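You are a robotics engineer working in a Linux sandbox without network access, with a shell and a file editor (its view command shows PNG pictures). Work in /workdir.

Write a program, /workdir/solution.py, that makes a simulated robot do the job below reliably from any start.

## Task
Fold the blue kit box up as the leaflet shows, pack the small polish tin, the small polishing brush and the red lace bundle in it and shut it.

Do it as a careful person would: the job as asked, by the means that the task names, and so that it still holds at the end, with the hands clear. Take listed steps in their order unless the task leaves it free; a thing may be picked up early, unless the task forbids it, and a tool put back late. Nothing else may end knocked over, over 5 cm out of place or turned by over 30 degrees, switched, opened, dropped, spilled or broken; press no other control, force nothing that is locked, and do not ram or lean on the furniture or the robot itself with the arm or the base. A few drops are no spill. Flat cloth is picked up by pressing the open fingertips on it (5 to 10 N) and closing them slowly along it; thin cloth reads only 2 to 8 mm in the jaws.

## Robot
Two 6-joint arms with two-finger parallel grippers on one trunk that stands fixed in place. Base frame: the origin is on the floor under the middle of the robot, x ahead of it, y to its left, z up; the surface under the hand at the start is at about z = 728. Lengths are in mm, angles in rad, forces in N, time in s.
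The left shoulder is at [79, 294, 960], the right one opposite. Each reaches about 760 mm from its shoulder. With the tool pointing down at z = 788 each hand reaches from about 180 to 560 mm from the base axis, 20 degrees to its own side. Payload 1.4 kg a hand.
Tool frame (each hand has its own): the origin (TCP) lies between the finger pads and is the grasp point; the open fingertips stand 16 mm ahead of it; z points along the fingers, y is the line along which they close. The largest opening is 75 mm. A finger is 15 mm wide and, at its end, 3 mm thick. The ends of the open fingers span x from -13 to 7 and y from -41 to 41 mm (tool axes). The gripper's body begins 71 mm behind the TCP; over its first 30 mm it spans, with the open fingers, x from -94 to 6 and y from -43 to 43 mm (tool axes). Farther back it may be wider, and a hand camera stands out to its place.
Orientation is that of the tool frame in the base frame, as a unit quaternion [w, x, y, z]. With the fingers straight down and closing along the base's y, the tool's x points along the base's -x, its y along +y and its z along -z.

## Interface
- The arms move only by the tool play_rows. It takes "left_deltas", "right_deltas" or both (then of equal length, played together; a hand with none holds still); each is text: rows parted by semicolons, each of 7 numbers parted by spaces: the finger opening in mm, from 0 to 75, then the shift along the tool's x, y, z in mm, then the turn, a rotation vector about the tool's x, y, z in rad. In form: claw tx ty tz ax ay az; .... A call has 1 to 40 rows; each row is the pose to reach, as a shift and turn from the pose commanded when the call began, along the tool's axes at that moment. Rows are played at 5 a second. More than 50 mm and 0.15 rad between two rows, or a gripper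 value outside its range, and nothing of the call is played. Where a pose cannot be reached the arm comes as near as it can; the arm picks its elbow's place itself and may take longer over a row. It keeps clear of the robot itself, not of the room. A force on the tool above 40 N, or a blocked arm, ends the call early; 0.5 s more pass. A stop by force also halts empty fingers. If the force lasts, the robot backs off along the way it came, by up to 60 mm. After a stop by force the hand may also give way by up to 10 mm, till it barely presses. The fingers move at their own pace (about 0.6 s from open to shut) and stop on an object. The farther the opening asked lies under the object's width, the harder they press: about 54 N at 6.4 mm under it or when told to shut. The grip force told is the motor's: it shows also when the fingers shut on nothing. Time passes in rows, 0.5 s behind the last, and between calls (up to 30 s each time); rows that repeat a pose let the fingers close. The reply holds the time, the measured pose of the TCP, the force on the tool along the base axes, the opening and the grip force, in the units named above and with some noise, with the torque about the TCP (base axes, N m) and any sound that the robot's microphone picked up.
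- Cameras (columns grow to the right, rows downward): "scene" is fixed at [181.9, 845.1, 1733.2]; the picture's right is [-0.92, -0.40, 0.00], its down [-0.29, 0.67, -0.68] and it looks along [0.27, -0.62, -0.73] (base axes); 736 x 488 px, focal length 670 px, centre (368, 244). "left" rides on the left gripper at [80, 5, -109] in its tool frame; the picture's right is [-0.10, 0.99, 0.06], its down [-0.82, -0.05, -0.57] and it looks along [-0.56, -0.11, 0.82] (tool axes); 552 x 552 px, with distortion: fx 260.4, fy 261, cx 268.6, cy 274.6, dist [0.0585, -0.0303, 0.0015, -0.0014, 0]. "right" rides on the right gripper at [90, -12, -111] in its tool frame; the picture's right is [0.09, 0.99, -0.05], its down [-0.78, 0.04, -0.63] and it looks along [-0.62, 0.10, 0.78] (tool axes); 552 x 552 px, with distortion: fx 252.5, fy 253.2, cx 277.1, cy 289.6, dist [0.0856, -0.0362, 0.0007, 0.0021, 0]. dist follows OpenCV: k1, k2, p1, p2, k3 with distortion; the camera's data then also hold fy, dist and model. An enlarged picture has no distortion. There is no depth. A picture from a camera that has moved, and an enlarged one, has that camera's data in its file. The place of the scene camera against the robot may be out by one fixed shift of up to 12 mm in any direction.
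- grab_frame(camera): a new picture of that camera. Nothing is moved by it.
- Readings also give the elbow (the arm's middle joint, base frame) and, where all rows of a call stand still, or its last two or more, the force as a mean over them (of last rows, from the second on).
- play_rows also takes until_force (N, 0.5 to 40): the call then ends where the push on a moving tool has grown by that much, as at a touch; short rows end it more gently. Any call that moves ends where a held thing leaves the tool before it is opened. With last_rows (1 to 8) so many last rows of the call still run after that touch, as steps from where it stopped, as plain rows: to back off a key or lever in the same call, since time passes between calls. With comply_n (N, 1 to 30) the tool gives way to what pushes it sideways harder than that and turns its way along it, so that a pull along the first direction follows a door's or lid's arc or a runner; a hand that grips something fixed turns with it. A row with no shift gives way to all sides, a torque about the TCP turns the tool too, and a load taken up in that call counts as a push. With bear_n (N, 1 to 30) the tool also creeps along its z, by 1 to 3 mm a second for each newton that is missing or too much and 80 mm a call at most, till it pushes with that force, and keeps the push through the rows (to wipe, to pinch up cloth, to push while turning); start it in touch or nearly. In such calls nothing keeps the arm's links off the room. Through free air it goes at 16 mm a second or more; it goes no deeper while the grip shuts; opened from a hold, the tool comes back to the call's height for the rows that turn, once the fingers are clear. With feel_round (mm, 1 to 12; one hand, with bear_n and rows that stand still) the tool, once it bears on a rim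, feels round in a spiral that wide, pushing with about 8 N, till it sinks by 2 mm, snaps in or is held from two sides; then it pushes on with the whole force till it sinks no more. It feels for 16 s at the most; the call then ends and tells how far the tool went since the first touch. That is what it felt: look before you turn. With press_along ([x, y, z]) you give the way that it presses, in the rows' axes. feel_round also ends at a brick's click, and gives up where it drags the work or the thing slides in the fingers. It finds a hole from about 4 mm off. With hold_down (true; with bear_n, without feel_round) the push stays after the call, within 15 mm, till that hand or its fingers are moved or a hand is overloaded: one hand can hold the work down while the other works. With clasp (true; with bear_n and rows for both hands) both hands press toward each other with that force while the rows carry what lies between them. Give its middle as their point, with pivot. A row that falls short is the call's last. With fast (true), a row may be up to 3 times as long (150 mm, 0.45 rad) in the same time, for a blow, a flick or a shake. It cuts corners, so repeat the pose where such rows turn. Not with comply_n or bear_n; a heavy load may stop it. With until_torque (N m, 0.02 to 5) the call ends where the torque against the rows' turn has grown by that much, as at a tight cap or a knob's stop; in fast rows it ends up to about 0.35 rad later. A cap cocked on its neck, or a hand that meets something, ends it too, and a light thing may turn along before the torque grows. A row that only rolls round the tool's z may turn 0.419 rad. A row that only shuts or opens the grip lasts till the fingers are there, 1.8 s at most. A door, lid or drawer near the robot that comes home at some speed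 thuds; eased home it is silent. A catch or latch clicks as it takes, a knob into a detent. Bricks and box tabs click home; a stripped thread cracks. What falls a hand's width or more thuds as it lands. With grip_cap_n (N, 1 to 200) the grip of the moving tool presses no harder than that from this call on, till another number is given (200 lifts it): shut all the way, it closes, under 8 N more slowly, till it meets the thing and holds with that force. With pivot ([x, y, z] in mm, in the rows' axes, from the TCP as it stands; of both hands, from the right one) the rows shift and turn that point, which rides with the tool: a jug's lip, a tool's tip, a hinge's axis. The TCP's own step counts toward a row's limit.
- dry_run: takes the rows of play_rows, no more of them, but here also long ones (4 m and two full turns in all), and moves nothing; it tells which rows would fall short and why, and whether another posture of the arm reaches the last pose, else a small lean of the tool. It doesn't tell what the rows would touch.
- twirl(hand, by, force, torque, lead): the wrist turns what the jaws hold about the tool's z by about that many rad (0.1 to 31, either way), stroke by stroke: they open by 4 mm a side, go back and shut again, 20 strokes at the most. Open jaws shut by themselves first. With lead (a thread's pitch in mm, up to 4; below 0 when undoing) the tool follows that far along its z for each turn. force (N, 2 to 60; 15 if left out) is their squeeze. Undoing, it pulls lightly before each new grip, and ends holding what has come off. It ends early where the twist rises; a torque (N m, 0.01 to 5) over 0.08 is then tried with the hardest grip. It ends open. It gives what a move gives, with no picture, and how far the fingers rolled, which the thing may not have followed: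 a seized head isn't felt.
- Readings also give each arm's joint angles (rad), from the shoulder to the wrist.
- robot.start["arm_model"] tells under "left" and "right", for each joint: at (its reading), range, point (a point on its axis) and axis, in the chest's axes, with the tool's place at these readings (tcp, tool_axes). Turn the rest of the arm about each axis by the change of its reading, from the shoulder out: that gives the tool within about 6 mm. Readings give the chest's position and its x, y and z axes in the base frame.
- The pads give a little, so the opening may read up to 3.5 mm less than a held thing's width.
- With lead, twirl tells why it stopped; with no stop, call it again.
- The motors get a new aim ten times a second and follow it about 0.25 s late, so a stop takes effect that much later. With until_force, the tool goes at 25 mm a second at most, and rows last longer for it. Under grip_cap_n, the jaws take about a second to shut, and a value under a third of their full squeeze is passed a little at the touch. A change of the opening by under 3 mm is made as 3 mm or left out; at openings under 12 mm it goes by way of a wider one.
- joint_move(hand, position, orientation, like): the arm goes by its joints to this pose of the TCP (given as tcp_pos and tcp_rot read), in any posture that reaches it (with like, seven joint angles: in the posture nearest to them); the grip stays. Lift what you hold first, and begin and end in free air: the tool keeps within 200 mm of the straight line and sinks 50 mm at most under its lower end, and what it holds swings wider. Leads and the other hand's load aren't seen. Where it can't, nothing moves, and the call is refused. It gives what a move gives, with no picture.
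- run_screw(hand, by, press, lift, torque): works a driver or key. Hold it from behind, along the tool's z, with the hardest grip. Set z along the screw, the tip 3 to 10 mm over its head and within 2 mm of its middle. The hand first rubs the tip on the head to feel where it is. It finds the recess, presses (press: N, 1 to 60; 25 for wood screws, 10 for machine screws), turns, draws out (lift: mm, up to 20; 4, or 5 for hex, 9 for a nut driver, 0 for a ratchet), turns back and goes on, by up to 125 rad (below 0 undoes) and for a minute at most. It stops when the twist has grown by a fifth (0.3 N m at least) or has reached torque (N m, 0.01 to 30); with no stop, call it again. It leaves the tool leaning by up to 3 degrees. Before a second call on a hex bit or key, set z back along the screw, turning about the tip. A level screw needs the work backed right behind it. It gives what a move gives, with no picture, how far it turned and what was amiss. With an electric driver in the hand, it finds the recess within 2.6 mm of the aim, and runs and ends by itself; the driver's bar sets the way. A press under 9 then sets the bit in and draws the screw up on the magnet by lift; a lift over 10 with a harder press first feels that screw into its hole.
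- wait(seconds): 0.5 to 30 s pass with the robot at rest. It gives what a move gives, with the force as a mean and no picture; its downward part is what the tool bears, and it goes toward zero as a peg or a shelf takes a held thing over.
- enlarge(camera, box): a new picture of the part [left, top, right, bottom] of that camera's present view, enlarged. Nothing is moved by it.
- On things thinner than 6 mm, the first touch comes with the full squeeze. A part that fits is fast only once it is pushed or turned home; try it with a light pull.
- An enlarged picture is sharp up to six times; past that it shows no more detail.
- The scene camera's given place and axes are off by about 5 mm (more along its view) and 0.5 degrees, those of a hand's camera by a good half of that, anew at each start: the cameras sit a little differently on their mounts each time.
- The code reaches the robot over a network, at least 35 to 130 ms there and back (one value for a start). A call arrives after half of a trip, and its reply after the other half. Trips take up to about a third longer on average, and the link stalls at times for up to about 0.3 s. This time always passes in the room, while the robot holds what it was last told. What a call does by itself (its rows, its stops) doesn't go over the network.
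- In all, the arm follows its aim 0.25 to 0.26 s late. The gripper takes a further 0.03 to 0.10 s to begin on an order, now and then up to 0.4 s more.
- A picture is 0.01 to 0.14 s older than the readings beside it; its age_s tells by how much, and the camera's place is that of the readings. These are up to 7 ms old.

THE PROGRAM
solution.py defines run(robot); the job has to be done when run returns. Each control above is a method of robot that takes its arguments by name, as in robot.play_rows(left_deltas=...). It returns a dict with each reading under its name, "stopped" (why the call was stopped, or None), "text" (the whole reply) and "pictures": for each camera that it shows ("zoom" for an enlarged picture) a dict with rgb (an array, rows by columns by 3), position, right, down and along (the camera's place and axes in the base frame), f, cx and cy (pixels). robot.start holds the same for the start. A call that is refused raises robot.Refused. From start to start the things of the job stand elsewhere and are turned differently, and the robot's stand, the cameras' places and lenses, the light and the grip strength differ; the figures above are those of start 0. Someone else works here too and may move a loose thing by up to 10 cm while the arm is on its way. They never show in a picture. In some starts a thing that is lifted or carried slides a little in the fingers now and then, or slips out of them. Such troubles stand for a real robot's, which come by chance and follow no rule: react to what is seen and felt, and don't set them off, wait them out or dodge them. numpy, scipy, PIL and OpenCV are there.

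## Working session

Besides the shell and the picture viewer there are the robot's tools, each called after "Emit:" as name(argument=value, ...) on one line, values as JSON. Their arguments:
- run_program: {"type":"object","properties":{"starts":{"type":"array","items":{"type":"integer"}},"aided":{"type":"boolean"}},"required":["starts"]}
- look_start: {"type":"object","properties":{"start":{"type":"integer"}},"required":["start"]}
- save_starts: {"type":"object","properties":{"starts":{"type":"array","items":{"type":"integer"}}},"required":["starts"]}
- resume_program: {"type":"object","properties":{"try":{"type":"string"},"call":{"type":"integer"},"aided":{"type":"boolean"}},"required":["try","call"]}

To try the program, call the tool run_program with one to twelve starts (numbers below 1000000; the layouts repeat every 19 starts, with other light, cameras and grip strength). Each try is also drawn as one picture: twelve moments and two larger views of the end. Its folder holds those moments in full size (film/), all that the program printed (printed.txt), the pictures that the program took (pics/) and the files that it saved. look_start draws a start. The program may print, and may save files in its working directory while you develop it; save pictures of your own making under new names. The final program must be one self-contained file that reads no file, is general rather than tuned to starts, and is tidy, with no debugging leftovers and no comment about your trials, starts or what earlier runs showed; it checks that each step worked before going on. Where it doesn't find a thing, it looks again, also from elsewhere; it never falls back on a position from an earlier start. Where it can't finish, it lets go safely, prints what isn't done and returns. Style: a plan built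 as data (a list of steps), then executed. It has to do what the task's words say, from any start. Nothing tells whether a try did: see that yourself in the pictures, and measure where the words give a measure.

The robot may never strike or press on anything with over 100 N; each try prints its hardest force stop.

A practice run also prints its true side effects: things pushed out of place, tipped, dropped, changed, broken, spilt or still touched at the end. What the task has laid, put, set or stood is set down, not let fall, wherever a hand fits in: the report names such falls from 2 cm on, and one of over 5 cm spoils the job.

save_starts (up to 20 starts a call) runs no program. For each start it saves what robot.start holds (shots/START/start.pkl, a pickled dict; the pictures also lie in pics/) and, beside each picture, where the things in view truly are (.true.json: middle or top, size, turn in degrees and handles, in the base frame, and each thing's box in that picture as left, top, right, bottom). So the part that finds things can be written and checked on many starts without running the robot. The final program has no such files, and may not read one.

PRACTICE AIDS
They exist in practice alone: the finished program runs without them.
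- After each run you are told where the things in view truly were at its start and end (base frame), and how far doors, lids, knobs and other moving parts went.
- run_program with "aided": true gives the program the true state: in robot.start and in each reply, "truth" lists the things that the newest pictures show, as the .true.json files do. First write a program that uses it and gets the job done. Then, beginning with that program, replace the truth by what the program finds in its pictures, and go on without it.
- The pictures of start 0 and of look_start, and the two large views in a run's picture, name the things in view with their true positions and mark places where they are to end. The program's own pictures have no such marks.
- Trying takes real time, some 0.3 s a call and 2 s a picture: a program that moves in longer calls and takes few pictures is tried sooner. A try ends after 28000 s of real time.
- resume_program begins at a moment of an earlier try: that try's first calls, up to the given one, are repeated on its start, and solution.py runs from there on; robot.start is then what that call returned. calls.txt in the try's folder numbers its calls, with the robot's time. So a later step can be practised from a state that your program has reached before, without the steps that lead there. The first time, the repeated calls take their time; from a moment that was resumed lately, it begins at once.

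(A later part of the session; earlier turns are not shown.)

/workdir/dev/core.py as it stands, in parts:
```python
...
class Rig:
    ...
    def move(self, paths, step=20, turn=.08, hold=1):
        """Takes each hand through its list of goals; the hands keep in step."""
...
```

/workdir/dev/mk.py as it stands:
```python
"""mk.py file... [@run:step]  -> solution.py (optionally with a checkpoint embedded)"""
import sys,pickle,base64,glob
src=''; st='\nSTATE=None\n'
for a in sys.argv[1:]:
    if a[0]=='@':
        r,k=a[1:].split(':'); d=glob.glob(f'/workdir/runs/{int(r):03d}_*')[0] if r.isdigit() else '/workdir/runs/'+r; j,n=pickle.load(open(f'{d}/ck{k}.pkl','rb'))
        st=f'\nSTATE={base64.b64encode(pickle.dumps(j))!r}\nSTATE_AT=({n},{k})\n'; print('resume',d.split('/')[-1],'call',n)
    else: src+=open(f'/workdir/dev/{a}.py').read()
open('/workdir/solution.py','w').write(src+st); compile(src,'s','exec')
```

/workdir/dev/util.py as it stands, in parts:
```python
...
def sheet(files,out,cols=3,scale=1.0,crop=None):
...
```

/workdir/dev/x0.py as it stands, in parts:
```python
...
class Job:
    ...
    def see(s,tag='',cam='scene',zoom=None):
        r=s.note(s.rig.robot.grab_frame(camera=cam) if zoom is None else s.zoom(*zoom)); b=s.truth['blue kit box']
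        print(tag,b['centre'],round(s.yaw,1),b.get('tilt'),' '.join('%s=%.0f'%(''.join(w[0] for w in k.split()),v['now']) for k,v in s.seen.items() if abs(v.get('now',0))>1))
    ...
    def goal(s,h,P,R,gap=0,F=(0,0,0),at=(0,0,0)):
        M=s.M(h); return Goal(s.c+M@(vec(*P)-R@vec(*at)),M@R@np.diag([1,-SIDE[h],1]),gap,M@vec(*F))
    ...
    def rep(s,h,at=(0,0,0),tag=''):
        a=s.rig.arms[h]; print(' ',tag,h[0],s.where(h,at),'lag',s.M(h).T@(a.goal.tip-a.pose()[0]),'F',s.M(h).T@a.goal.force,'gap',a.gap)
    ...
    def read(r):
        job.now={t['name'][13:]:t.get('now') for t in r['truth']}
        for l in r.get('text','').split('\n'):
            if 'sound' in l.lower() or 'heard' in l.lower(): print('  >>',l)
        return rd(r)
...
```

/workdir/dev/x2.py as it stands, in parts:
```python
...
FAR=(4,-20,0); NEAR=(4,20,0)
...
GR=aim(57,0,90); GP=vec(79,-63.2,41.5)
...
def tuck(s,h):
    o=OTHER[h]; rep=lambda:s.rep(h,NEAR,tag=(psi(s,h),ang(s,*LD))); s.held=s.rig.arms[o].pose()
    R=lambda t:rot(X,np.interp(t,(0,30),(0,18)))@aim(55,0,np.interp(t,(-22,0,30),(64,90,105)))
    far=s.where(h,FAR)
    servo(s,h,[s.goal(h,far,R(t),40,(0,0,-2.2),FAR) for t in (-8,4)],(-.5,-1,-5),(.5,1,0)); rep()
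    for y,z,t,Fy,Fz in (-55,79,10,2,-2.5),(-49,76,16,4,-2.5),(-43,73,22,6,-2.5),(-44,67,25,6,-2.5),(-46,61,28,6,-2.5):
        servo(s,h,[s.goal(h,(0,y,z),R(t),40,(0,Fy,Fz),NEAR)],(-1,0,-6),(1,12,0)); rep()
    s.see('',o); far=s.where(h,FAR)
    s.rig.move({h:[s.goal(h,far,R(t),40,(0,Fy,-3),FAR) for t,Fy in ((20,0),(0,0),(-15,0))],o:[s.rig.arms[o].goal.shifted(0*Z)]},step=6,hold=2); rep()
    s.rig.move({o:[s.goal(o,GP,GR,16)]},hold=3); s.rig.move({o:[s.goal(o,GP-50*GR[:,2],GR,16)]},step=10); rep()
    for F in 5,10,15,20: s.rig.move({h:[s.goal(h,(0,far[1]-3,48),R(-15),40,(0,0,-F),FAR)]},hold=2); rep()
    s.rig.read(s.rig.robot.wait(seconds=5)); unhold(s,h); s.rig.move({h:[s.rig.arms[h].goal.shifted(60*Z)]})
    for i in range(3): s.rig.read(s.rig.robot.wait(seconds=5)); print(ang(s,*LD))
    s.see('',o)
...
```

Emit:
resume_program(try="042_start6", call=252, aided=true)

```text
start 6: the program ran to its end; ended at 606 s after 45 calls; force stops 0; side effects: kit box flap is still touched; picture: runs/045_start6/film.png
truly, at the start (base frame, mm): blue kit box middle [394.0, 36.0, 741.0], turned -90.0 degrees; small polish tin middle [453.0, 265.0, 749.0], turned 18.0 degrees; blue kit box inside top [396.0, 36.0, 742.0], turned -90.0 degrees; small polishing brush middle [353.0, 343.0, 750.0], turned 163.0 degrees; red lace bundle middle [319.0, -270.0, 748.0], turned -14.0 degrees; blue kit box right front ear middle [302.0, -83.0, 741.0], turned to -0.0 degrees (shut 90.0, open 0.0); blue kit box wall top middle [279.0, 37.0, 741.0], turned to -0.0 degrees (shut 90.0, open 0.0); blue kit box inner wall middle [254.0, 37.0, 741.0], turned to 0.0 degrees (shut 90.0, open 0.0); blue kit box front wall middle [305.0, 36.0, 741.0], turned to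 -0.0 degrees (shut 90.0, open 0.0); blue kit box left front ear middle [303.0, 155.0, 741.0], turned to -0.0 degrees (shut 90.0, open 0.0); blue kit box right side middle [393.0, -83.0, 741.0], turned to 0.0 degrees (shut 90.0, open 0.0); blue kit box left side middle [395.0, 155.0, 741.0], turned to 0.0 degrees (shut 90.0, open 0.0); blue kit box left back ear middle [484.0, 154.0, 741.0], turned to 0.0 degrees (shut 90.0, open 0.0); blue kit box right back ear middle [482.0, -84.0, 741.0], turned to 0.0 degrees (shut 90.0, open 0.0); blue kit box back wall middle [483.0, 35.0, 741.0], turned to -0.0 degrees (shut 90.0, open 0.0); blue kit box left lid wing middle [571.0, 143.0, 741.0], turned to 0.0 degrees (shut 90.0, open 0.0)
truly, at the end (base frame, mm): blue kit box middle [393.0, 72.0, 741.0], turned -98.0 degrees; small polishing brush middle [353.0, 343.0, 750.0], turned 163.0 degrees; red lace bundle middle [319.0, -270.0, 748.0], turned -14.0 degrees; blue kit box left front ear middle [339.0, 149.0, 764.0], turned to 89.6 degrees (shut 90.0, open 0.0); blue kit box lid flap middle [325.0, 82.0, 802.0], turned to 29.2 degrees (shut 90.0, open 0.0); blue kit box left lid wing middle [408.0, 160.0, 781.0], turned to 99.8 degrees (shut 90.0, open 0.0); blue kit box wall top middle [330.0, 81.0, 786.0], turned to 83.9 degrees (shut 90.0, open 0.0); blue kit box left side middle [406.0, 168.0, 763.0], turned to 89.1 degrees (shut 90.0, open 0.0); blue kit box front wall middle [326.0, 82.0, 763.0], turned to 89.4 degrees (shut 90.0, open 0.0); blue kit box inner wall middle [333.0, 81.0, 764.0], turned to 95.1 degrees (shut 90.0, open 0.0); blue kit box lid middle [401.0, 71.0, 797.0], turned to 83.4 degrees (shut 90.0, open 0.0); blue kit box right lid wing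 middle [383.0, -17.0, 781.0], turned to 98.2 degrees (shut 90.0, open 0.0); blue kit box right front ear middle [320.0, 14.0, 763.0], turned to 89.6 degrees (shut 90.0, open 0.0); blue kit box right side middle [379.0, -23.0, 763.0], turned to 89.6 degrees (shut 90.0, open 0.0); blue kit box right back ear middle [446.0, -7.0, 763.0], turned to 89.4 degrees (shut 90.0, open 0.0); blue kit box back wall middle [460.0, 63.0, 763.0], turned to 86.3 degrees (shut 90.0, open 0.0)
truly, parts that move: blue kit box right front ear turns from 90 (shut) to 0 (open) degrees: -0 at the start, -0 to 89.6 on the way, 89.6 at the end; blue kit box wall top turns from 90 (shut) to 0 (open) degrees: -0 at the start, -0 to 84.5 on the way, 83.9 at the end; blue kit box inner wall turns from 90 (shut) to 0 (open) degrees: 0 at the start, 0 to 96.2 on the way, 95.1 at the end; blue kit box front wall turns from 90 (shut) to 0 (open) degrees: -0 at the start, -0 to 90 on the way, 89.4 at the end; blue kit box left front ear turns from 90 (shut) to 0 (open) degrees: -0 at the start, -0 to 89.6 on the way, 89.6 at the end; blue kit box right side turns from 90 (shut) to 0 (open) degrees: 0 at the start, 0 to 89.6 on the way, 89.6 at the end; blue kit box left side turns from 90 (shut) to 0 (open) degrees: 0 at the start, 0 to 89.3 on the way, 89.1 at the end; blue kit box left back ear turns from 90 (shut) to 0 (open) degrees: 0 at the start, 0 to 90.1 on the way, 89.2 at the end
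6 1.2 0.7] [ 0.1 -0.5  0.1] 8.9
  ('51.9 r99', [90.6, 36.5, 60.9]) r [ -0.2  11.1 125.9] lag [0.6 1.1 0.1] F [-0.1 -1.2 -0.9] gap 40.1
      B [0.5 1.  0.6] [ 0.2 -0.4  0. ] 8.9
  ('41.2 r98', [90.6, 47.8, 60.9]) r [  1.   -1.6 112.5] lag [-0.6 -1.5  1.1] F [ 0.4 -0.9 -0.9] gap 40.1
      B [-0.   1.4  0.6] [ 0.2 -0.4  0.1] 8.9
  ('32.0 r99', [90.5, 57.7, 60.9]) r [  0.1 -11.5 100.3] lag [-0.2 -0.9 -0.1] F [ 0.4 -0.7 -0.8] gap 40.1
      B [1.  0.2 0.3] [ 0.2 -0.4 -0.1] 8.9
  ('26.8 r98', [90.5, 62.7, 60.9]) r [ -1.6 -15.6  92.3] lag [ 1.2 -3.6 -3.9] F [ 0.2 -0.7 -1.3] gap 40.1
 [391.0, 33.0, 741.0] -90.6 0 lf=61 l=63 llw=101 ls=89 wt=84 iw=96 fw=90 rlw=99 rs=90 bw=90 lbe=90
## 16 tuck right
      B [-0.1  0.2 -0.4] [-0.   0.1 -0. ] 8.9
  ('24.2 r102', [89.0, 66.7, 63.9]) r [ -0.3 -61.4  88.1] lag [-2.   6.5  1.9] F [-0.1  0.1 -1.7] gap 40.1
      B [-0.1 -1.8 -0.9] [-0.4  0.1 -0.1] 8.9
  ('23.0 r95', [84.8, 74.2, 76.5]) r [  1.2 -54.4  77.7] lag [-1.4 -2.6  1.2] F [-1.   2.7 -2.7] gap 40.3
      B [-0.2 -2.6 -0.9] [-0.6  0.  -0.1] 8.9
  ('24.9 r91', [84.8, 74.5, 93.7]) r [  1.2 -48.5  74.9] lag [-1.4 -4.3  1.1] F [-0.8  4.1 -2.1] gap 40.3
      B [-0.1 -3.6 -1.2] [-0.7  0.  -0.1] 8.9
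  ('27.1 r87', [84.8, 74.9, 109.4]) r [  1.6 -42.6  72.6] lag [-1.8 -4.2  0.3] F [-0.8  5.4 -1.5] gap 40.3
      B [ 0.  -2.7 -0.5] [-0.7 -0.1 -0.1] 8.9
  ('23.7 r89', [85.2, 77.1, 108.9]) r [  1.2 -45.5  66.7] lag [-1.2 -1.4  0.2] F [-1.   4.8 -1.3] gap 40.3
      B [-0.3 -2.9 -1.4] [-0.8  0.  -0.1] 8.9
  ('19.6 r90', [85.7, 80.2, 105.1]) r [  1.4 -47.6  59.5] lag [-1.6 -2.2  1.6] F [-0.8  4.4 -1. ] gap 40.3
 [391.0, 33.0, 741.0] -90.6 0 lf=105 lfe=90 wt=84 l=80 iw=96 fw=90 llw=100 ls=89 rlw=98 rs=90 bw=86
  ('15.0 r87', [85.8, 80.3, 94.7]) r [ -7.9 -50.4  80.3] lag [-3.1 -0.3  7.8] F [ 0.  0. -3.] gap 40.1
  ('16.3 r90', [None, 77.6, 65.6]) r [-11.1 -52.6  83.6] lag [0.4 1.8 4.8] F [ 0.  0. -3.] gap 40.1
  ('4.6 r79', [None, 84.6, 40.1]) r [ -9.2 -44.9  62.5] lag [ 2.3 -8.9 -5.6] F [ 0.  0. -5.] gap 40.1
  ('2.5 r76', [None, 85.5, 33.1]) r [ -8.3 -42.8  59. ] lag [  1.4 -11.   -2.3] F [  0.   0. -10.] gap 39.8
  ('1.0 r77', [None, 86.2, 25.8]) r [ -7.9 -43.9  57. ] lag [  1.  -10.   -0.3] F [  0.   0. -15.] gap 39.8
  ('-2.6 r79', [None, 88.7, 8.1]) r [ -4.9 -45.1  52. ] lag [-1.9 -8.7  4.7] F [  0.   0. -20.] gap 39.6
[None, 83.4, 29.2]
[None, 83.4, 29.2]
[None, 83.4, 29.2]
 [393.0, 72.0, 741.0] -98.0 0 lfe=90 lf=29 llw=100 wt=84 ls=89 fw=89 iw=95 l=83 rlw=98 rs=90 rbe=89
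```

```bash
cd /workdir/dev; python3 - <<'E'
s=open('x2.py').read()
s=s.replace("(-43,73,22,6,-2.5),(-44,67,25,6,-2.5),(-46,61,28,6,-2.5):","(-46,73,22,5.5,-2.5),(-46,67,25,5.5,-2.5),(-47,61,28,5.5,-2.5),(-48,56,28,5.5,-2.5):")
s=s.replace("(0,Fy,-3),FAR) for t,Fy","(0,Fy,-2),FAR) for t,Fy")
s=s.replace("s.goal(o,GP,GR,16)]},hold=3); s.rig.move({o:[s.goal(o,GP-50*GR[:,2],GR,16)]},step=10); rep()","s.goal(o,GP+[2,0,2],GR,17)]},hold=3); rep(); s.rig.move({o:[s.goal(o,GP+[12,0,16],GR,17)]},step=5,hold=2); rep(); s.rep(o); s.rig.move({o:[s.goal(o,GP+[70,0,30],GR,17)]},step=10); rep(); s.see('',o)")
open('x2.py','w').write(s)
E
python3 mk.py core flat x0 x1 x2 @45:16
```

```text
resume 045_start6 call 269
```

Emit:
resume_program(try="045_start6", call=269, aided=true)

```text
start 6: the program ran to its end; ended at 611 s after 32 calls; force stops 0; side effects: none; picture: runs/046_start6/film.png
truly, at the start (base frame, mm): blue kit box middle [394.0, 36.0, 741.0], turned -90.0 degrees; small polish tin middle [453.0, 265.0, 749.0], turned 18.0 degrees; blue kit box inside top [396.0, 36.0, 742.0], turned -90.0 degrees; small polishing brush middle [353.0, 343.0, 750.0], turned 163.0 degrees; red lace bundle middle [319.0, -270.0, 748.0], turned -14.0 degrees; blue kit box right front ear middle [302.0, -83.0, 741.0], turned to -0.0 degrees (shut 90.0, open 0.0); blue kit box wall top middle [279.0, 37.0, 741.0], turned to -0.0 degrees (shut 90.0, open 0.0); blue kit box inner wall middle [254.0, 37.0, 741.0], turned to 0.0 degrees (shut 90.0, open 0.0); blue kit box front wall middle [305.0, 36.0, 741.0], turned to -0.0 degrees (shut 90.0, open 0.0); blue kit box left front ear middle [303.0, 155.0, 741.0], turned to -0.0 degrees (shut 90.0, open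 0.0); blue kit box right side middle [393.0, -83.0, 741.0], turned to 0.0 degrees (shut 90.0, open 0.0); blue kit box left side middle [395.0, 155.0, 741.0], turned to 0.0 degrees (shut 90.0, open 0.0); blue kit box left back ear middle [484.0, 154.0, 741.0], turned to 0.0 degrees (shut 90.0, open 0.0); blue kit box right back ear middle [482.0, -84.0, 741.0], turned to 0.0 degrees (shut 90.0, open 0.0); blue kit box back wall middle [483.0, 35.0, 741.0], turned to -0.0 degrees (shut 90.0, open 0.0); blue kit box left lid wing middle [571.0, 143.0, 741.0], turned to 0.0 degrees (shut 90.0, open 0.0)
truly, at the end (base frame, mm): blue kit box middle [389.0, 107.0, 741.0], turned -91.0 degrees; small polish tin middle [453.0, 265.0, 749.0], turned 18.0 degrees; small polishing brush middle [353.0, 343.0, 750.0], turned 163.0 degrees; red lace bundle middle [319.0, -270.0, 748.0], turned -14.0 degrees; blue kit box left front ear middle [327.0, 177.0, 764.0], turned to 89.6 degrees (shut 90.0, open 0.0); blue kit box left lid wing middle [395.0, 196.0, 786.0], turned to 99.0 degrees (shut 90.0, open 0.0); blue kit box left side middle [391.0, 204.0, 763.0], turned to 89.2 degrees (shut 90.0, open 0.0); blue kit box lid flap middle [336.0, 108.0, 800.0], turned to 91.7 degrees (shut 90.0, open 0.0); blue kit box lid middle [400.0, 107.0, 802.0], turned to 79.4 degrees (shut 90.0, open 0.0); blue kit box wall top middle [326.0, 109.0, 786.0], turned to 84.2 degrees (shut 90.0, open 0.0); blue kit box inner wall middle [329.0, 109.0, 764.0], turned to 94.8 degrees (shut 90.0, open 0.0); blue kit box front wall middle [322.0, 109.0, 763.0], turned to 89.3 degrees (shut 90.0, open 0.0); blue kit box right lid wing middle [391.0, 17.0, 786.0], turned to 97.5 degrees (shut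 90.0, open 0.0); blue kit box right side middle [387.0, 11.0, 763.0], turned to 89.6 degrees (shut 90.0, open 0.0); blue kit box back wall middle [457.0, 106.0, 763.0], turned to 85.7 degrees (shut 90.0, open 0.0); box leaflet middle [768.0, 67.0, 872.0], turned -90.0 degrees
truly, parts that move: blue kit box right front ear turns from 90 (shut) to 0 (open) degrees: -0 at the start, -0 to -0 on the way, -0 at the end; blue kit box wall top turns from 90 (shut) to 0 (open) degrees: -0 at the start, -0 to 84.5 on the way, 84.2 at the end; blue kit box inner wall turns from 90 (shut) to 0 (open) degrees: 0 at the start, 0 to 96.2 on the way, 94.8 at the end; blue kit box front wall turns from 90 (shut) to 0 (open) degrees: -0 at the start, -0 to 90 on the way, 89.3 at the end; blue kit box left front ear turns from 90 (shut) to 0 (open) degrees: -0 at the start, -0 to 89.6 on the way, 89.6 at the end; blue kit box right side turns from 90 (shut) to 0 (open) degrees: 0 at the start, 0 to 89.6 on the way, 89.6 at the end; blue kit box left side turns from 90 (shut) to 0 (open) degrees: 0 at the start, 0 to 89.3 on the way, 89.2 at the end; blue kit box left back ear turns from 90 (shut) to 0 (open) degrees: 0 at the start, 0 to 90.1 on the way, 89.2 at the end
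## 16 tuck right
      B [-0.1  0.2 -0.4] [-0.   0.1 -0. ] 8.9
  ('24.2 r102', [89.0, 66.7, 63.9]) r [ -0.3 -61.4  88.1] lag [-2.   6.5  1.9] F [-0.1  0.1 -1.7] gap 40.1
      B [-0.1 -1.8 -0.9] [-0.4  0.1 -0.1] 8.9
  ('23.0 r95', [84.8, 74.2, 76.7]) r [  1.2 -54.4  77.7] lag [-1.4 -2.6  1.2] F [-1.   2.7 -2.7] gap 40.3
      B [-0.2 -2.6 -0.9] [-0.6  0.  -0.1] 8.9
  ('25.0 r90', [84.8, 74.5, 93.8]) r [  1.5 -48.2  75. ] lag [-1.8 -4.7  0.9] F [-0.8  4.1 -2.1] gap 40.3
      B [ 0.  -2.9 -0.9] [-0.7  0.  -0.1] 8.9
  ('26.4 r90', [84.8, 74.8, 103.2]) r [  1.3 -45.7  73.1] lag [-1.3 -3.3 -0.1] F [-0.9  4.8 -1.6] gap 40.3
      B [ 0.1 -2.5 -0.8] [-0.6 -0.  -0.1] 8.9
  ('22.5 r90', [85.3, 77.7, 103.1]) r [  1.2 -47.3  65.5] lag [-1.3 -1.7  1.5] F [-0.7  4.2 -1. ] gap 40.3
      B [ 0.1 -2.4 -0.7] [-0.5  0.  -0.1] 8.9
  ('18.6 r92', [85.8, 80.3, 102.0]) r [  1.4 -49.7  58.6] lag [-1.9  0.5  2.5] F [-1.  4. -1.] gap 40.3
      B [ 0.  -2.8 -0.8] [-0.7  0.  -0.1] 8.9
  ('16.8 r91', [85.9, 81.5, 102.0]) r [  1.6 -49.8  55.4] lag [-1.6 -1.1  0.5] F [-1.   3.9 -1. ] gap 40.3
 [391.0, 33.0, 741.0] -90.6 0 lf=102 lfe=90 wt=84 l=82 iw=96 fw=90 llw=100 ls=89 rlw=98 rs=90 bw=86
  ('13.5 r89', [85.9, 81.5, 93.9]) r [ -7.9 -52.4  78.6] lag [-3.1 -0.7  5.7] F [ 0.  0. -2.] gap 40.1
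  ('14.4 r89', [85.9, 81.5, 94.8]) r [ -8.5 -51.8  80.1] lag [-2.5 -1.2  4.3] F [ 0.  0. -2.] gap 40.1
  ('17.4 r88', [85.9, 81.3, 95.1]) r [-12.1 -50.4  84.2] lag [ 1.4 -2.7  0. ] F [ 0.  0. -2.] gap 40.1
   l [ 90.9 -66.3  55.6] lag [0.1 3.1 1.9] F [0. 0. 0.] gap 16.8
  ('15.6 r91', [None, 80.8, 95.2]) r [-10.5 -53.4  83. ] lag [-0.3  0.4  1.6] F [ 0.  0. -2.] gap 40.1
 [391.0, 111.0, 753.0] -92.3 8 lfe=90 rlw=98 llw=100 ls=89 rs=90 lf=95 l=81 wt=84 fw=89 iw=95 rbe=89
  ('21.7 r71', [85.9, 82.0, 93.8]) r [-20.4 -32.9  82. ] lag [ 13.1 -23.3 -25.5] F [ 0.  0. -5.] gap 40.1
  ('17.2 r67', [85.9, 82.1, 93.5]) r [-18.  -30.1  75.3] lag [ 10.1 -26.  -18.7] F [  0.   0. -10.] gap 40.1
  ('15.0 r63', [85.9, 82.2, 93.2]) r [-15.3 -26.8  71.2] lag [  7.  -29.2 -14.9] F [  0.   0. -15.] gap 40.1
  ('10.2 r59', [85.9, 82.3, 93.0]) r [-14.4 -24.   65.1] lag [  5.8 -32.   -8.9] F [  0.   0. -20.] gap 40.1
[None, 79.4, 91.7]
[None, 79.4, 91.7]
[None, 79.4, 91.7]
 [389.0, 107.0, 741.0] -91.1 0 lfe=90 llw=99 ls=89 lf=92 l=79 wt=84 iw=95 fw=89 rlw=98 lbe=89 rs=90
```

```bash
cd /workdir/dev; ls ../runs/046_start6/pics ../runs/046_start6/film | tr '\n' ' '; python3 -c "
from util import *; import glob
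f=sorted(glob.glob('../runs/046_start6/pics/*left.png'))[-3:]
sheet(f,'/tmp/s.png',3,2.0,(150,170,400,420))"
```

```text
../runs/046_start6/film: 00_512s.png 01_512s.png 02_540s.png 03_540s.png 04_540s.png 05_571s.png 06_571s.png 07_605s.png 08_605s.png 09_605s.png 10_611s.png 11_611s.png  ../runs/046_start6/pics: 326_left.json 326_left.png 342_left.json 342_left.png 348_left.json 348_left.png 360_left.json 360_left.png 
```

View /tmp/s.png

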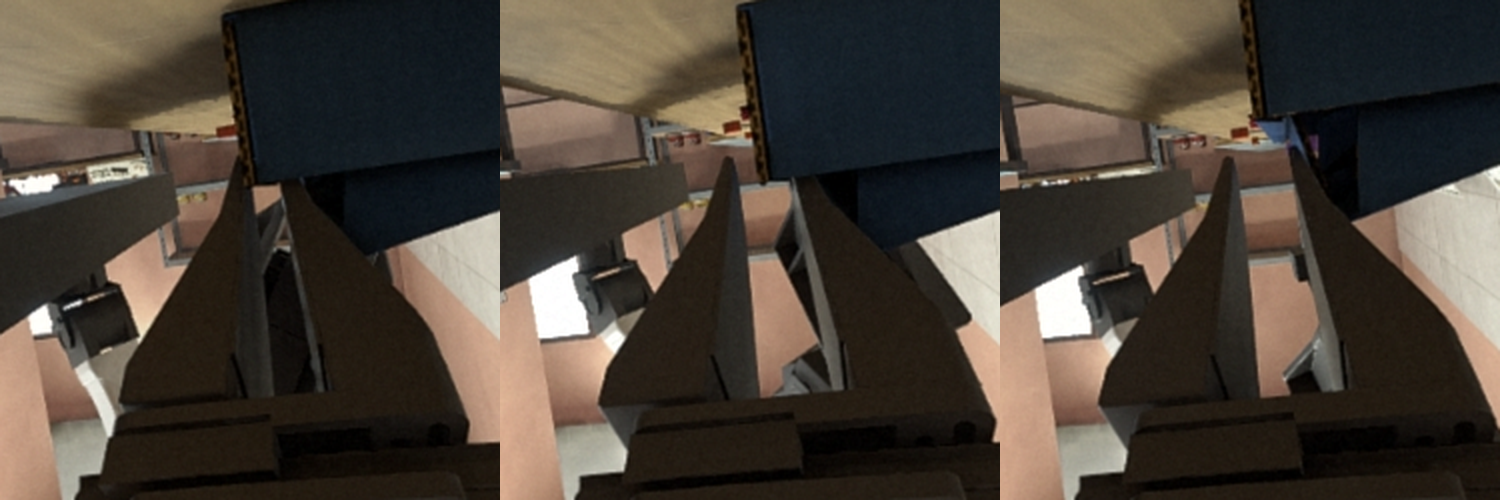

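```bash
cd /workdir; ls; wc -l dev/*.py; cat dev/core.py
```

```text
dev
pics
runs
shots
solution.py
start0
  271 dev/core.py
   22 dev/fake.py
   78 dev/flat.py
  205 dev/k.py
   18 dev/kin0.py
    5 dev/last.py
   64 dev/lib0.py
    9 dev/mk.py
   47 dev/mv1.py
   25 dev/util.py
   76 dev/vis0.py
   85 dev/x0.py
  130 dev/x1.py
   90 dev/x2.py
 1125 total
"""Folds a flat mailer box, packs three shoe-care things in it and shuts it."""
from dataclasses import dataclass, field, replace

import cv2
import numpy as np
from scipy.spatial.transform import Rotation

LEFT, RIGHT = HANDS = ('left', 'right')
OTHER = {LEFT: RIGHT, RIGHT: LEFT}
SIDE = {LEFT: 1.0, RIGHT: -1.0}
X, Y, Z = np.eye(3)


class Failed(Exception):
    """A step did not have the effect that it should have."""


# ---------------------------------------------------------------- geometry

def vec(*values):
    return np.array(values, float)


def unit(v):
    return np.asarray(v, float) / np.linalg.norm(v)


def exp(turn):
    return cv2.Rodrigues(np.asarray(turn, float))[0]


def log(matrix):
    return Rotation.from_matrix(matrix).as_rotvec()


def rot(axis, degrees):
    return exp(unit(axis) * np.radians(degrees))


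def wrap(degrees):
    return (degrees + 180) % 360 - 180


def limit(v, size):
    return v * min(1.0, size / (np.linalg.norm(v) + 1e-9))


# -------------------------------------------------------------------- arms

TIP = 16.0                                  # from the TCP to the fingertips
WRIST_TO_TIP = vec(44, 0, 166.3 + TIP)
DOWN = np.diag([-1.0, 1.0, -1.0])
STIFFNESS = vec(80, 80, 80, 10, 10, 10) * 1e3               # N mm / rad
FRICTION = vec([6.5, 21, 10, 13, 10, 11], [5.5, 21, 17, 13, 11, 11]) * 1e-3
JOINT_LOW = vec(-2.0, -1.5, 0.38, -1.5, -1.5, -2.02)
JOINT_HIGH = vec(2.0, 2.0, 3.0, 1.5, 1.5, 2.02)

# What parts the readings from the true pose, and the spread of each part.
OFFSET, LASH, SAG, GAIN, MOUNT, LENS = (slice(i, i + 6) for i in range(0, 36, 6))
ERROR_SPREAD = np.r_[[.03] * 6, [.001] * 6, .002, .002, .002, .015, .015, .02, [.012] * 6,
                     8, 8, 8, .008, .008, .008, 2.5, 2.5, 2.5, .005, .005, .005]
ERROR_MEAN = np.r_[[0] * 6, -.0026, -.001, 0, -.0005, -.001, -.001, [0] * 24]


@dataclass
class Goal:
    """Where the point between the fingertips is to be, and what it is to press with."""
    tip: np.ndarray
    axes: np.ndarray
    gap: float
    force: np.ndarray = field(default_factory=lambda: np.zeros(3))

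    def towards(self, other, share):
        return Goal(self.tip + (other.tip - self.tip) * share,
                    self.axes @ exp(log(self.axes.T @ other.axes) * share), other.gap,
                    self.force + (other.force - self.force) * share)

    def shifted(self, by):
        return replace(self, tip=self.tip + by, force=np.zeros(3))


class Arm:
    """One arm's kinematics, its calibration and what it was last told."""

    def __init__(self, name, reply):
        self.name, self.side = name, SIDE[name]
        self.foot = vec(60, 300 * self.side, 960)
        self.error = ERROR_MEAN.copy()
        self.friction = FRICTION.copy()
        self.sense = np.zeros(6)
        self.read(reply)
        self.command = self.forward(self.joints)
        self.goal = Goal(*self.pose(), float(np.clip(self.gap, 0, 75)))

    def read(self, reply):
        q, s = reply[self.name + '_joint angles'], self.side
        self.joints = vec(-s * q[0], q[1], q[3], q[4], s * (q[5] - np.pi / 2), s * q[6])
        self.gap = reply[self.name + '_opening']

    def chain(self, q):
        """A point on each joint's axis, the axes, and the pose of the fingertips."""
        swing = exp(Z * q[0])
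        shoulder = self.foot + swing @ vec(20, 0, 0)
        elbow = shoulder + swing @ exp(Y * q[1]) @ vec(0, 0, 264)
        cuff = elbow + swing @ exp(Y * (q[1] + q[2] - np.pi / 2)) @ vec(245, 0, 60)
        pitch = swing @ exp(Y * (q[1] + q[2] + q[3] - np.pi))
        wrist = cuff - 74 * pitch[:, 2]
        axes = pitch @ exp(X * q[4]) @ exp(Z * q[5]) @ DOWN
        return (np.array([self.foot, shoulder, elbow, cuff, wrist, wrist]),
                np.array([Z, swing[:, 1], swing[:, 1], swing[:, 1], pitch[:, 0], -axes[:, 2]]),
                wrist + axes @ WRIST_TO_TIP, axes)

    def forward(self, q):
        return self.chain(q)[2:]

    def inverse(self, tip, axes):
        wrist = tip - axes @ WRIST_TO_TIP - self.foot
        swing = np.arctan2(wrist[1], wrist[0])
        back = exp(-Z * swing)
        m = back @ axes @ DOWN
        pitch = np.arctan2(m[0, 2], m[2, 2])
        x, _, z = back @ wrist + exp(Y * pitch) @ vec(0, 0, 74) - vec(20, 0, 0)
        upper, fore = 264, np.hypot(245, 60)
        bend = np.arccos(np.clip((x * x + z * z - upper ** 2 - fore ** 2) / (2 * upper * fore), -1, 1))
        lift = np.arctan2(x, z) - np.arctan2(fore * np.sin(bend), upper + fore * np.cos(bend))
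        elbow = bend + np.arctan2(60, 245)
        return vec(swing, lift, elbow, pitch + np.pi - lift - elbow,
                   -np.arcsin(np.clip(m[1, 2], -1, 1)), np.arctan2(m[1, 0], m[1, 1]))

    def jacobian(self, q):
        points, directions, tip, _ = self.chain(q)
        return np.cross(directions, tip - points).T

    def causes(self, q, sense):
        """What each joint's misreading grows with: nothing, direction, load and angle."""
        p, directions, _, axes = self.chain(q)
        masses = [(1, 1.47, (p[1] + p[2]) / 2), (2, .98, (p[2] + p[3]) / 2), (3, .47, p[4]),
                  (4, .4, p[4]), (5, .7, p[4] + axes @ vec(10, 0, 85))]
        load = sum((np.cross(at - p, -.00981 * kg * Z) * directions).sum(1) * (np.arange(6) <= link)
                   for link, kg, at in masses)
        return np.array([np.ones(6), sense, load, q - vec(-.6 * self.side, .6, 1.6, .5, 0, 0)])

    def misreading(self, q, sense):
        return (self.causes(q, sense) * self.error[:24].reshape(4, 6)).sum(0)

    def pose(self, q=None, sense=None):
        """The true pose of the fingertips at these readings (the latest, if none are given)."""
        q, sense = (self.joints, self.sense) if q is None else (q, sense)
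        tip, axes = self.forward(q + self.misreading(q, sense))
        shift, turn = self.error[MOUNT][:3], exp(self.error[MOUNT][3:])
        return self.foot + shift + turn @ (tip - self.foot), turn @ axes

    def solve(self, goal):
        """The readings at which the fingertips truly are at the goal."""
        shift, turn = self.error[MOUNT][:3], exp(self.error[MOUNT][3:])
        q = self.inverse(self.foot + turn.T @ (goal.tip - self.foot - shift), turn.T @ goal.axes)
        return q - self.misreading(q - self.error[OFFSET], self.sense)

    def reaches(self, goal):
        q = self.solve(goal)
        return bool(np.all((q > JOINT_LOW) & (q < JOINT_HIGH)))

    def orders(self, goals):
        """Poses to command so that the soft, sticking joints follow the goals."""
        last, out = self.solve(self.goal), []
        for goal in goals:
            q = self.solve(goal)
            self.sense = np.clip(self.sense + (q - last) / .002, -1, 1)
            last = q = self.solve(goal)
            lead = (self.friction[0] * (1 + self.sense) - self.friction[1] * (1 - self.sense)) / 2
            out.append((*self.forward(q + lead + goal.force @ self.jacobian(q) / STIFFNESS), goal.gap))
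        return out

    def rows(self, orders):
        origin, axes = self.command[0] - TIP * self.command[1][:, 2], self.command[1]
        return ';'.join(' '.join(f'{v:.5f}' for v in (gap, *(tip - TIP * r[:, 2] - origin) @ axes, *log(axes.T @ r)))
                        for tip, r, gap in orders)

    def learn_friction(self):
        """After a free move: how far each joint came to rest short of its order."""
        short = (self.inverse(*self.command) - self.joints) * self.sense
        for j in np.flatnonzero(np.abs(self.sense) == 1):
            way = int(self.sense[j] < 0)
            self.friction[way, j] += .3 * np.clip(short[j] - self.friction[way, j], -.006, .006)

    def balls(self, goal):
        """Spheres (x, y, z, radius) that cover the hand and the forearm."""
        half = goal.gap / 2
        local = [(-44, 0, -131, 35), (-44, 0, -181, 36), (20, 0, -124, 12), (55, 0, -131, 12), (90, 0, -134, 24)]
        for s in (1, -1):
            local += [(-3, s * (half + 2), -8, 8), (-12, s * (half + 4), -31, 14), (-25, s * (half + 4), -61, 22),
                      (-80, s * (half + 6), -76, 14), (-15, s * 30, -91, 25), (-70, s * 30, -91, 25)]
        local = np.array(local)
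        p, directions = self.chain(self.inverse(goal.tip, goal.axes))[:2]
        links = [p[4] + 60 * directions[4], (p[3] + p[4]) / 2, *np.linspace(p[3], p[2], 7)]
        return np.r_[np.c_[local[:, :3] @ goal.axes.T + goal.tip, local[:, 3]], np.c_[links, [36] * 9]]


def body_clearance(balls):
    """The room between spheres and the plate that the arms stand on."""
    ahead, off = balls[:, 0] - 170, np.maximum(792 - balls[:, 2], balls[:, 2] - 864)
    return (np.hypot(np.maximum(ahead, 0), np.maximum(off, 0)) - balls[:, 3]).min()


def clearance(a, b):
    return (np.linalg.norm(a[:, None, :3] - b[None, :, :3], axis=2) - a[:, None, 3] - b[None, :, 3]).min()


class Rig:
    """Moves both arms in true base-frame coordinates."""

    def __init__(self, robot):
        self.robot = robot
        self.arms = {hand: Arm(hand, robot.start) for hand in HANDS}

    def read(self, reply):
        for arm in self.arms.values():
            arm.read(reply)
        return reply

    def move(self, paths, step=20, turn=.08, hold=1):
        """Takes each hand through its list of goals; the hands keep in step."""
        goals = {hand: [self.arms[hand].goal] for hand in paths}
        for i in range(max(map(len, paths.values()))):
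            legs = {hand: (goals[hand][-1], path[min(i, len(path) - 1)]) for hand, path in paths.items()}
            count = int(max(max(np.linalg.norm(b.tip - a.tip) / step, np.linalg.norm(log(a.axes.T @ b.axes)) / turn,
                                np.linalg.norm(b.force - a.force) / 2) for a, b in legs.values())) + 1
            for hand, (a, b) in legs.items():
                goals[hand] += [a.towards(b, (k + 1) / count) for k in range(count)]
        orders = {}
        for hand, path in goals.items():
            orders[hand] = self.arms[hand].orders(path[1:])
            orders[hand] += orders[hand][-1:] * hold
            self.arms[hand].goal = path[-1]
        self.play(orders)

    def play(self, orders):
        """Sends the orders, cut into rows that are short enough."""
        rows = {hand: [Goal(*self.arms[hand].command, 0)] for hand in orders}
        for row in zip(*orders.values()):
            legs = {hand: (rows[hand][-1], Goal(*order)) for hand, order in zip(orders, row)}
            count = int(max(max(np.linalg.norm(b.tip - a.tip) / 46, np.linalg.norm(log(a.axes.T @ b.axes)) / .145)
                            for a, b in legs.values())) + 1
            for hand, (a, b) in legs.items():
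                rows[hand] += [a.towards(b, (k + 1) / count) for k in range(count)]
        for first in range(1, max(map(len, rows.values())), 40):
            part = {hand: [(g.tip, g.axes, g.gap) for g in rows[hand][first:first + 40]] for hand in rows}
            reply = self.read(self.robot.play_rows(
                **{hand + '_deltas': self.arms[hand].rows(part[hand]) for hand in part}))
            for hand in part:
                self.arms[hand].command = part[hand][-1][:2]
            short = [line for line in reply['text'].split('\n') if 'out of reach' in line]
            if 'left the tool' in (reply['stopped'] or ''):
                print('  >>', reply['stopped'])
                for hand in part:
                    self.arms[hand].command = self.arms[hand].forward(self.arms[hand].joints)
                return self.play({hand: orders[hand][-1:] * 3 for hand in orders})
            if reply['stopped'] or short:
                raise Failed(f'a move was cut short ({reply["stopped"] or short[0]})')

    def push(self, hand, goals, ways, most, settle=2):
        """Follows the goals against a resistance along the ways, with as much force as that takes."""
        arm = self.arms[hand]
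        along, across = 0.0, np.zeros(3)
        for goal, way in [*zip(goals, ways)] + [(goals[-1], ways[-1])] * settle:
            across = limit(across - way * (across @ way), 2)
            self.move({hand: [replace(goal, force=goal.force + along * way + across)]}, step=6)
            j = arm.jacobian(arm.joints)
            more = .6 * np.linalg.solve(j / STIFFNESS @ j.T, goal.tip - arm.pose()[0])
            along = np.clip(along + more @ way, -goal.force @ way - 1, most - goal.force @ way)
            across += more
```

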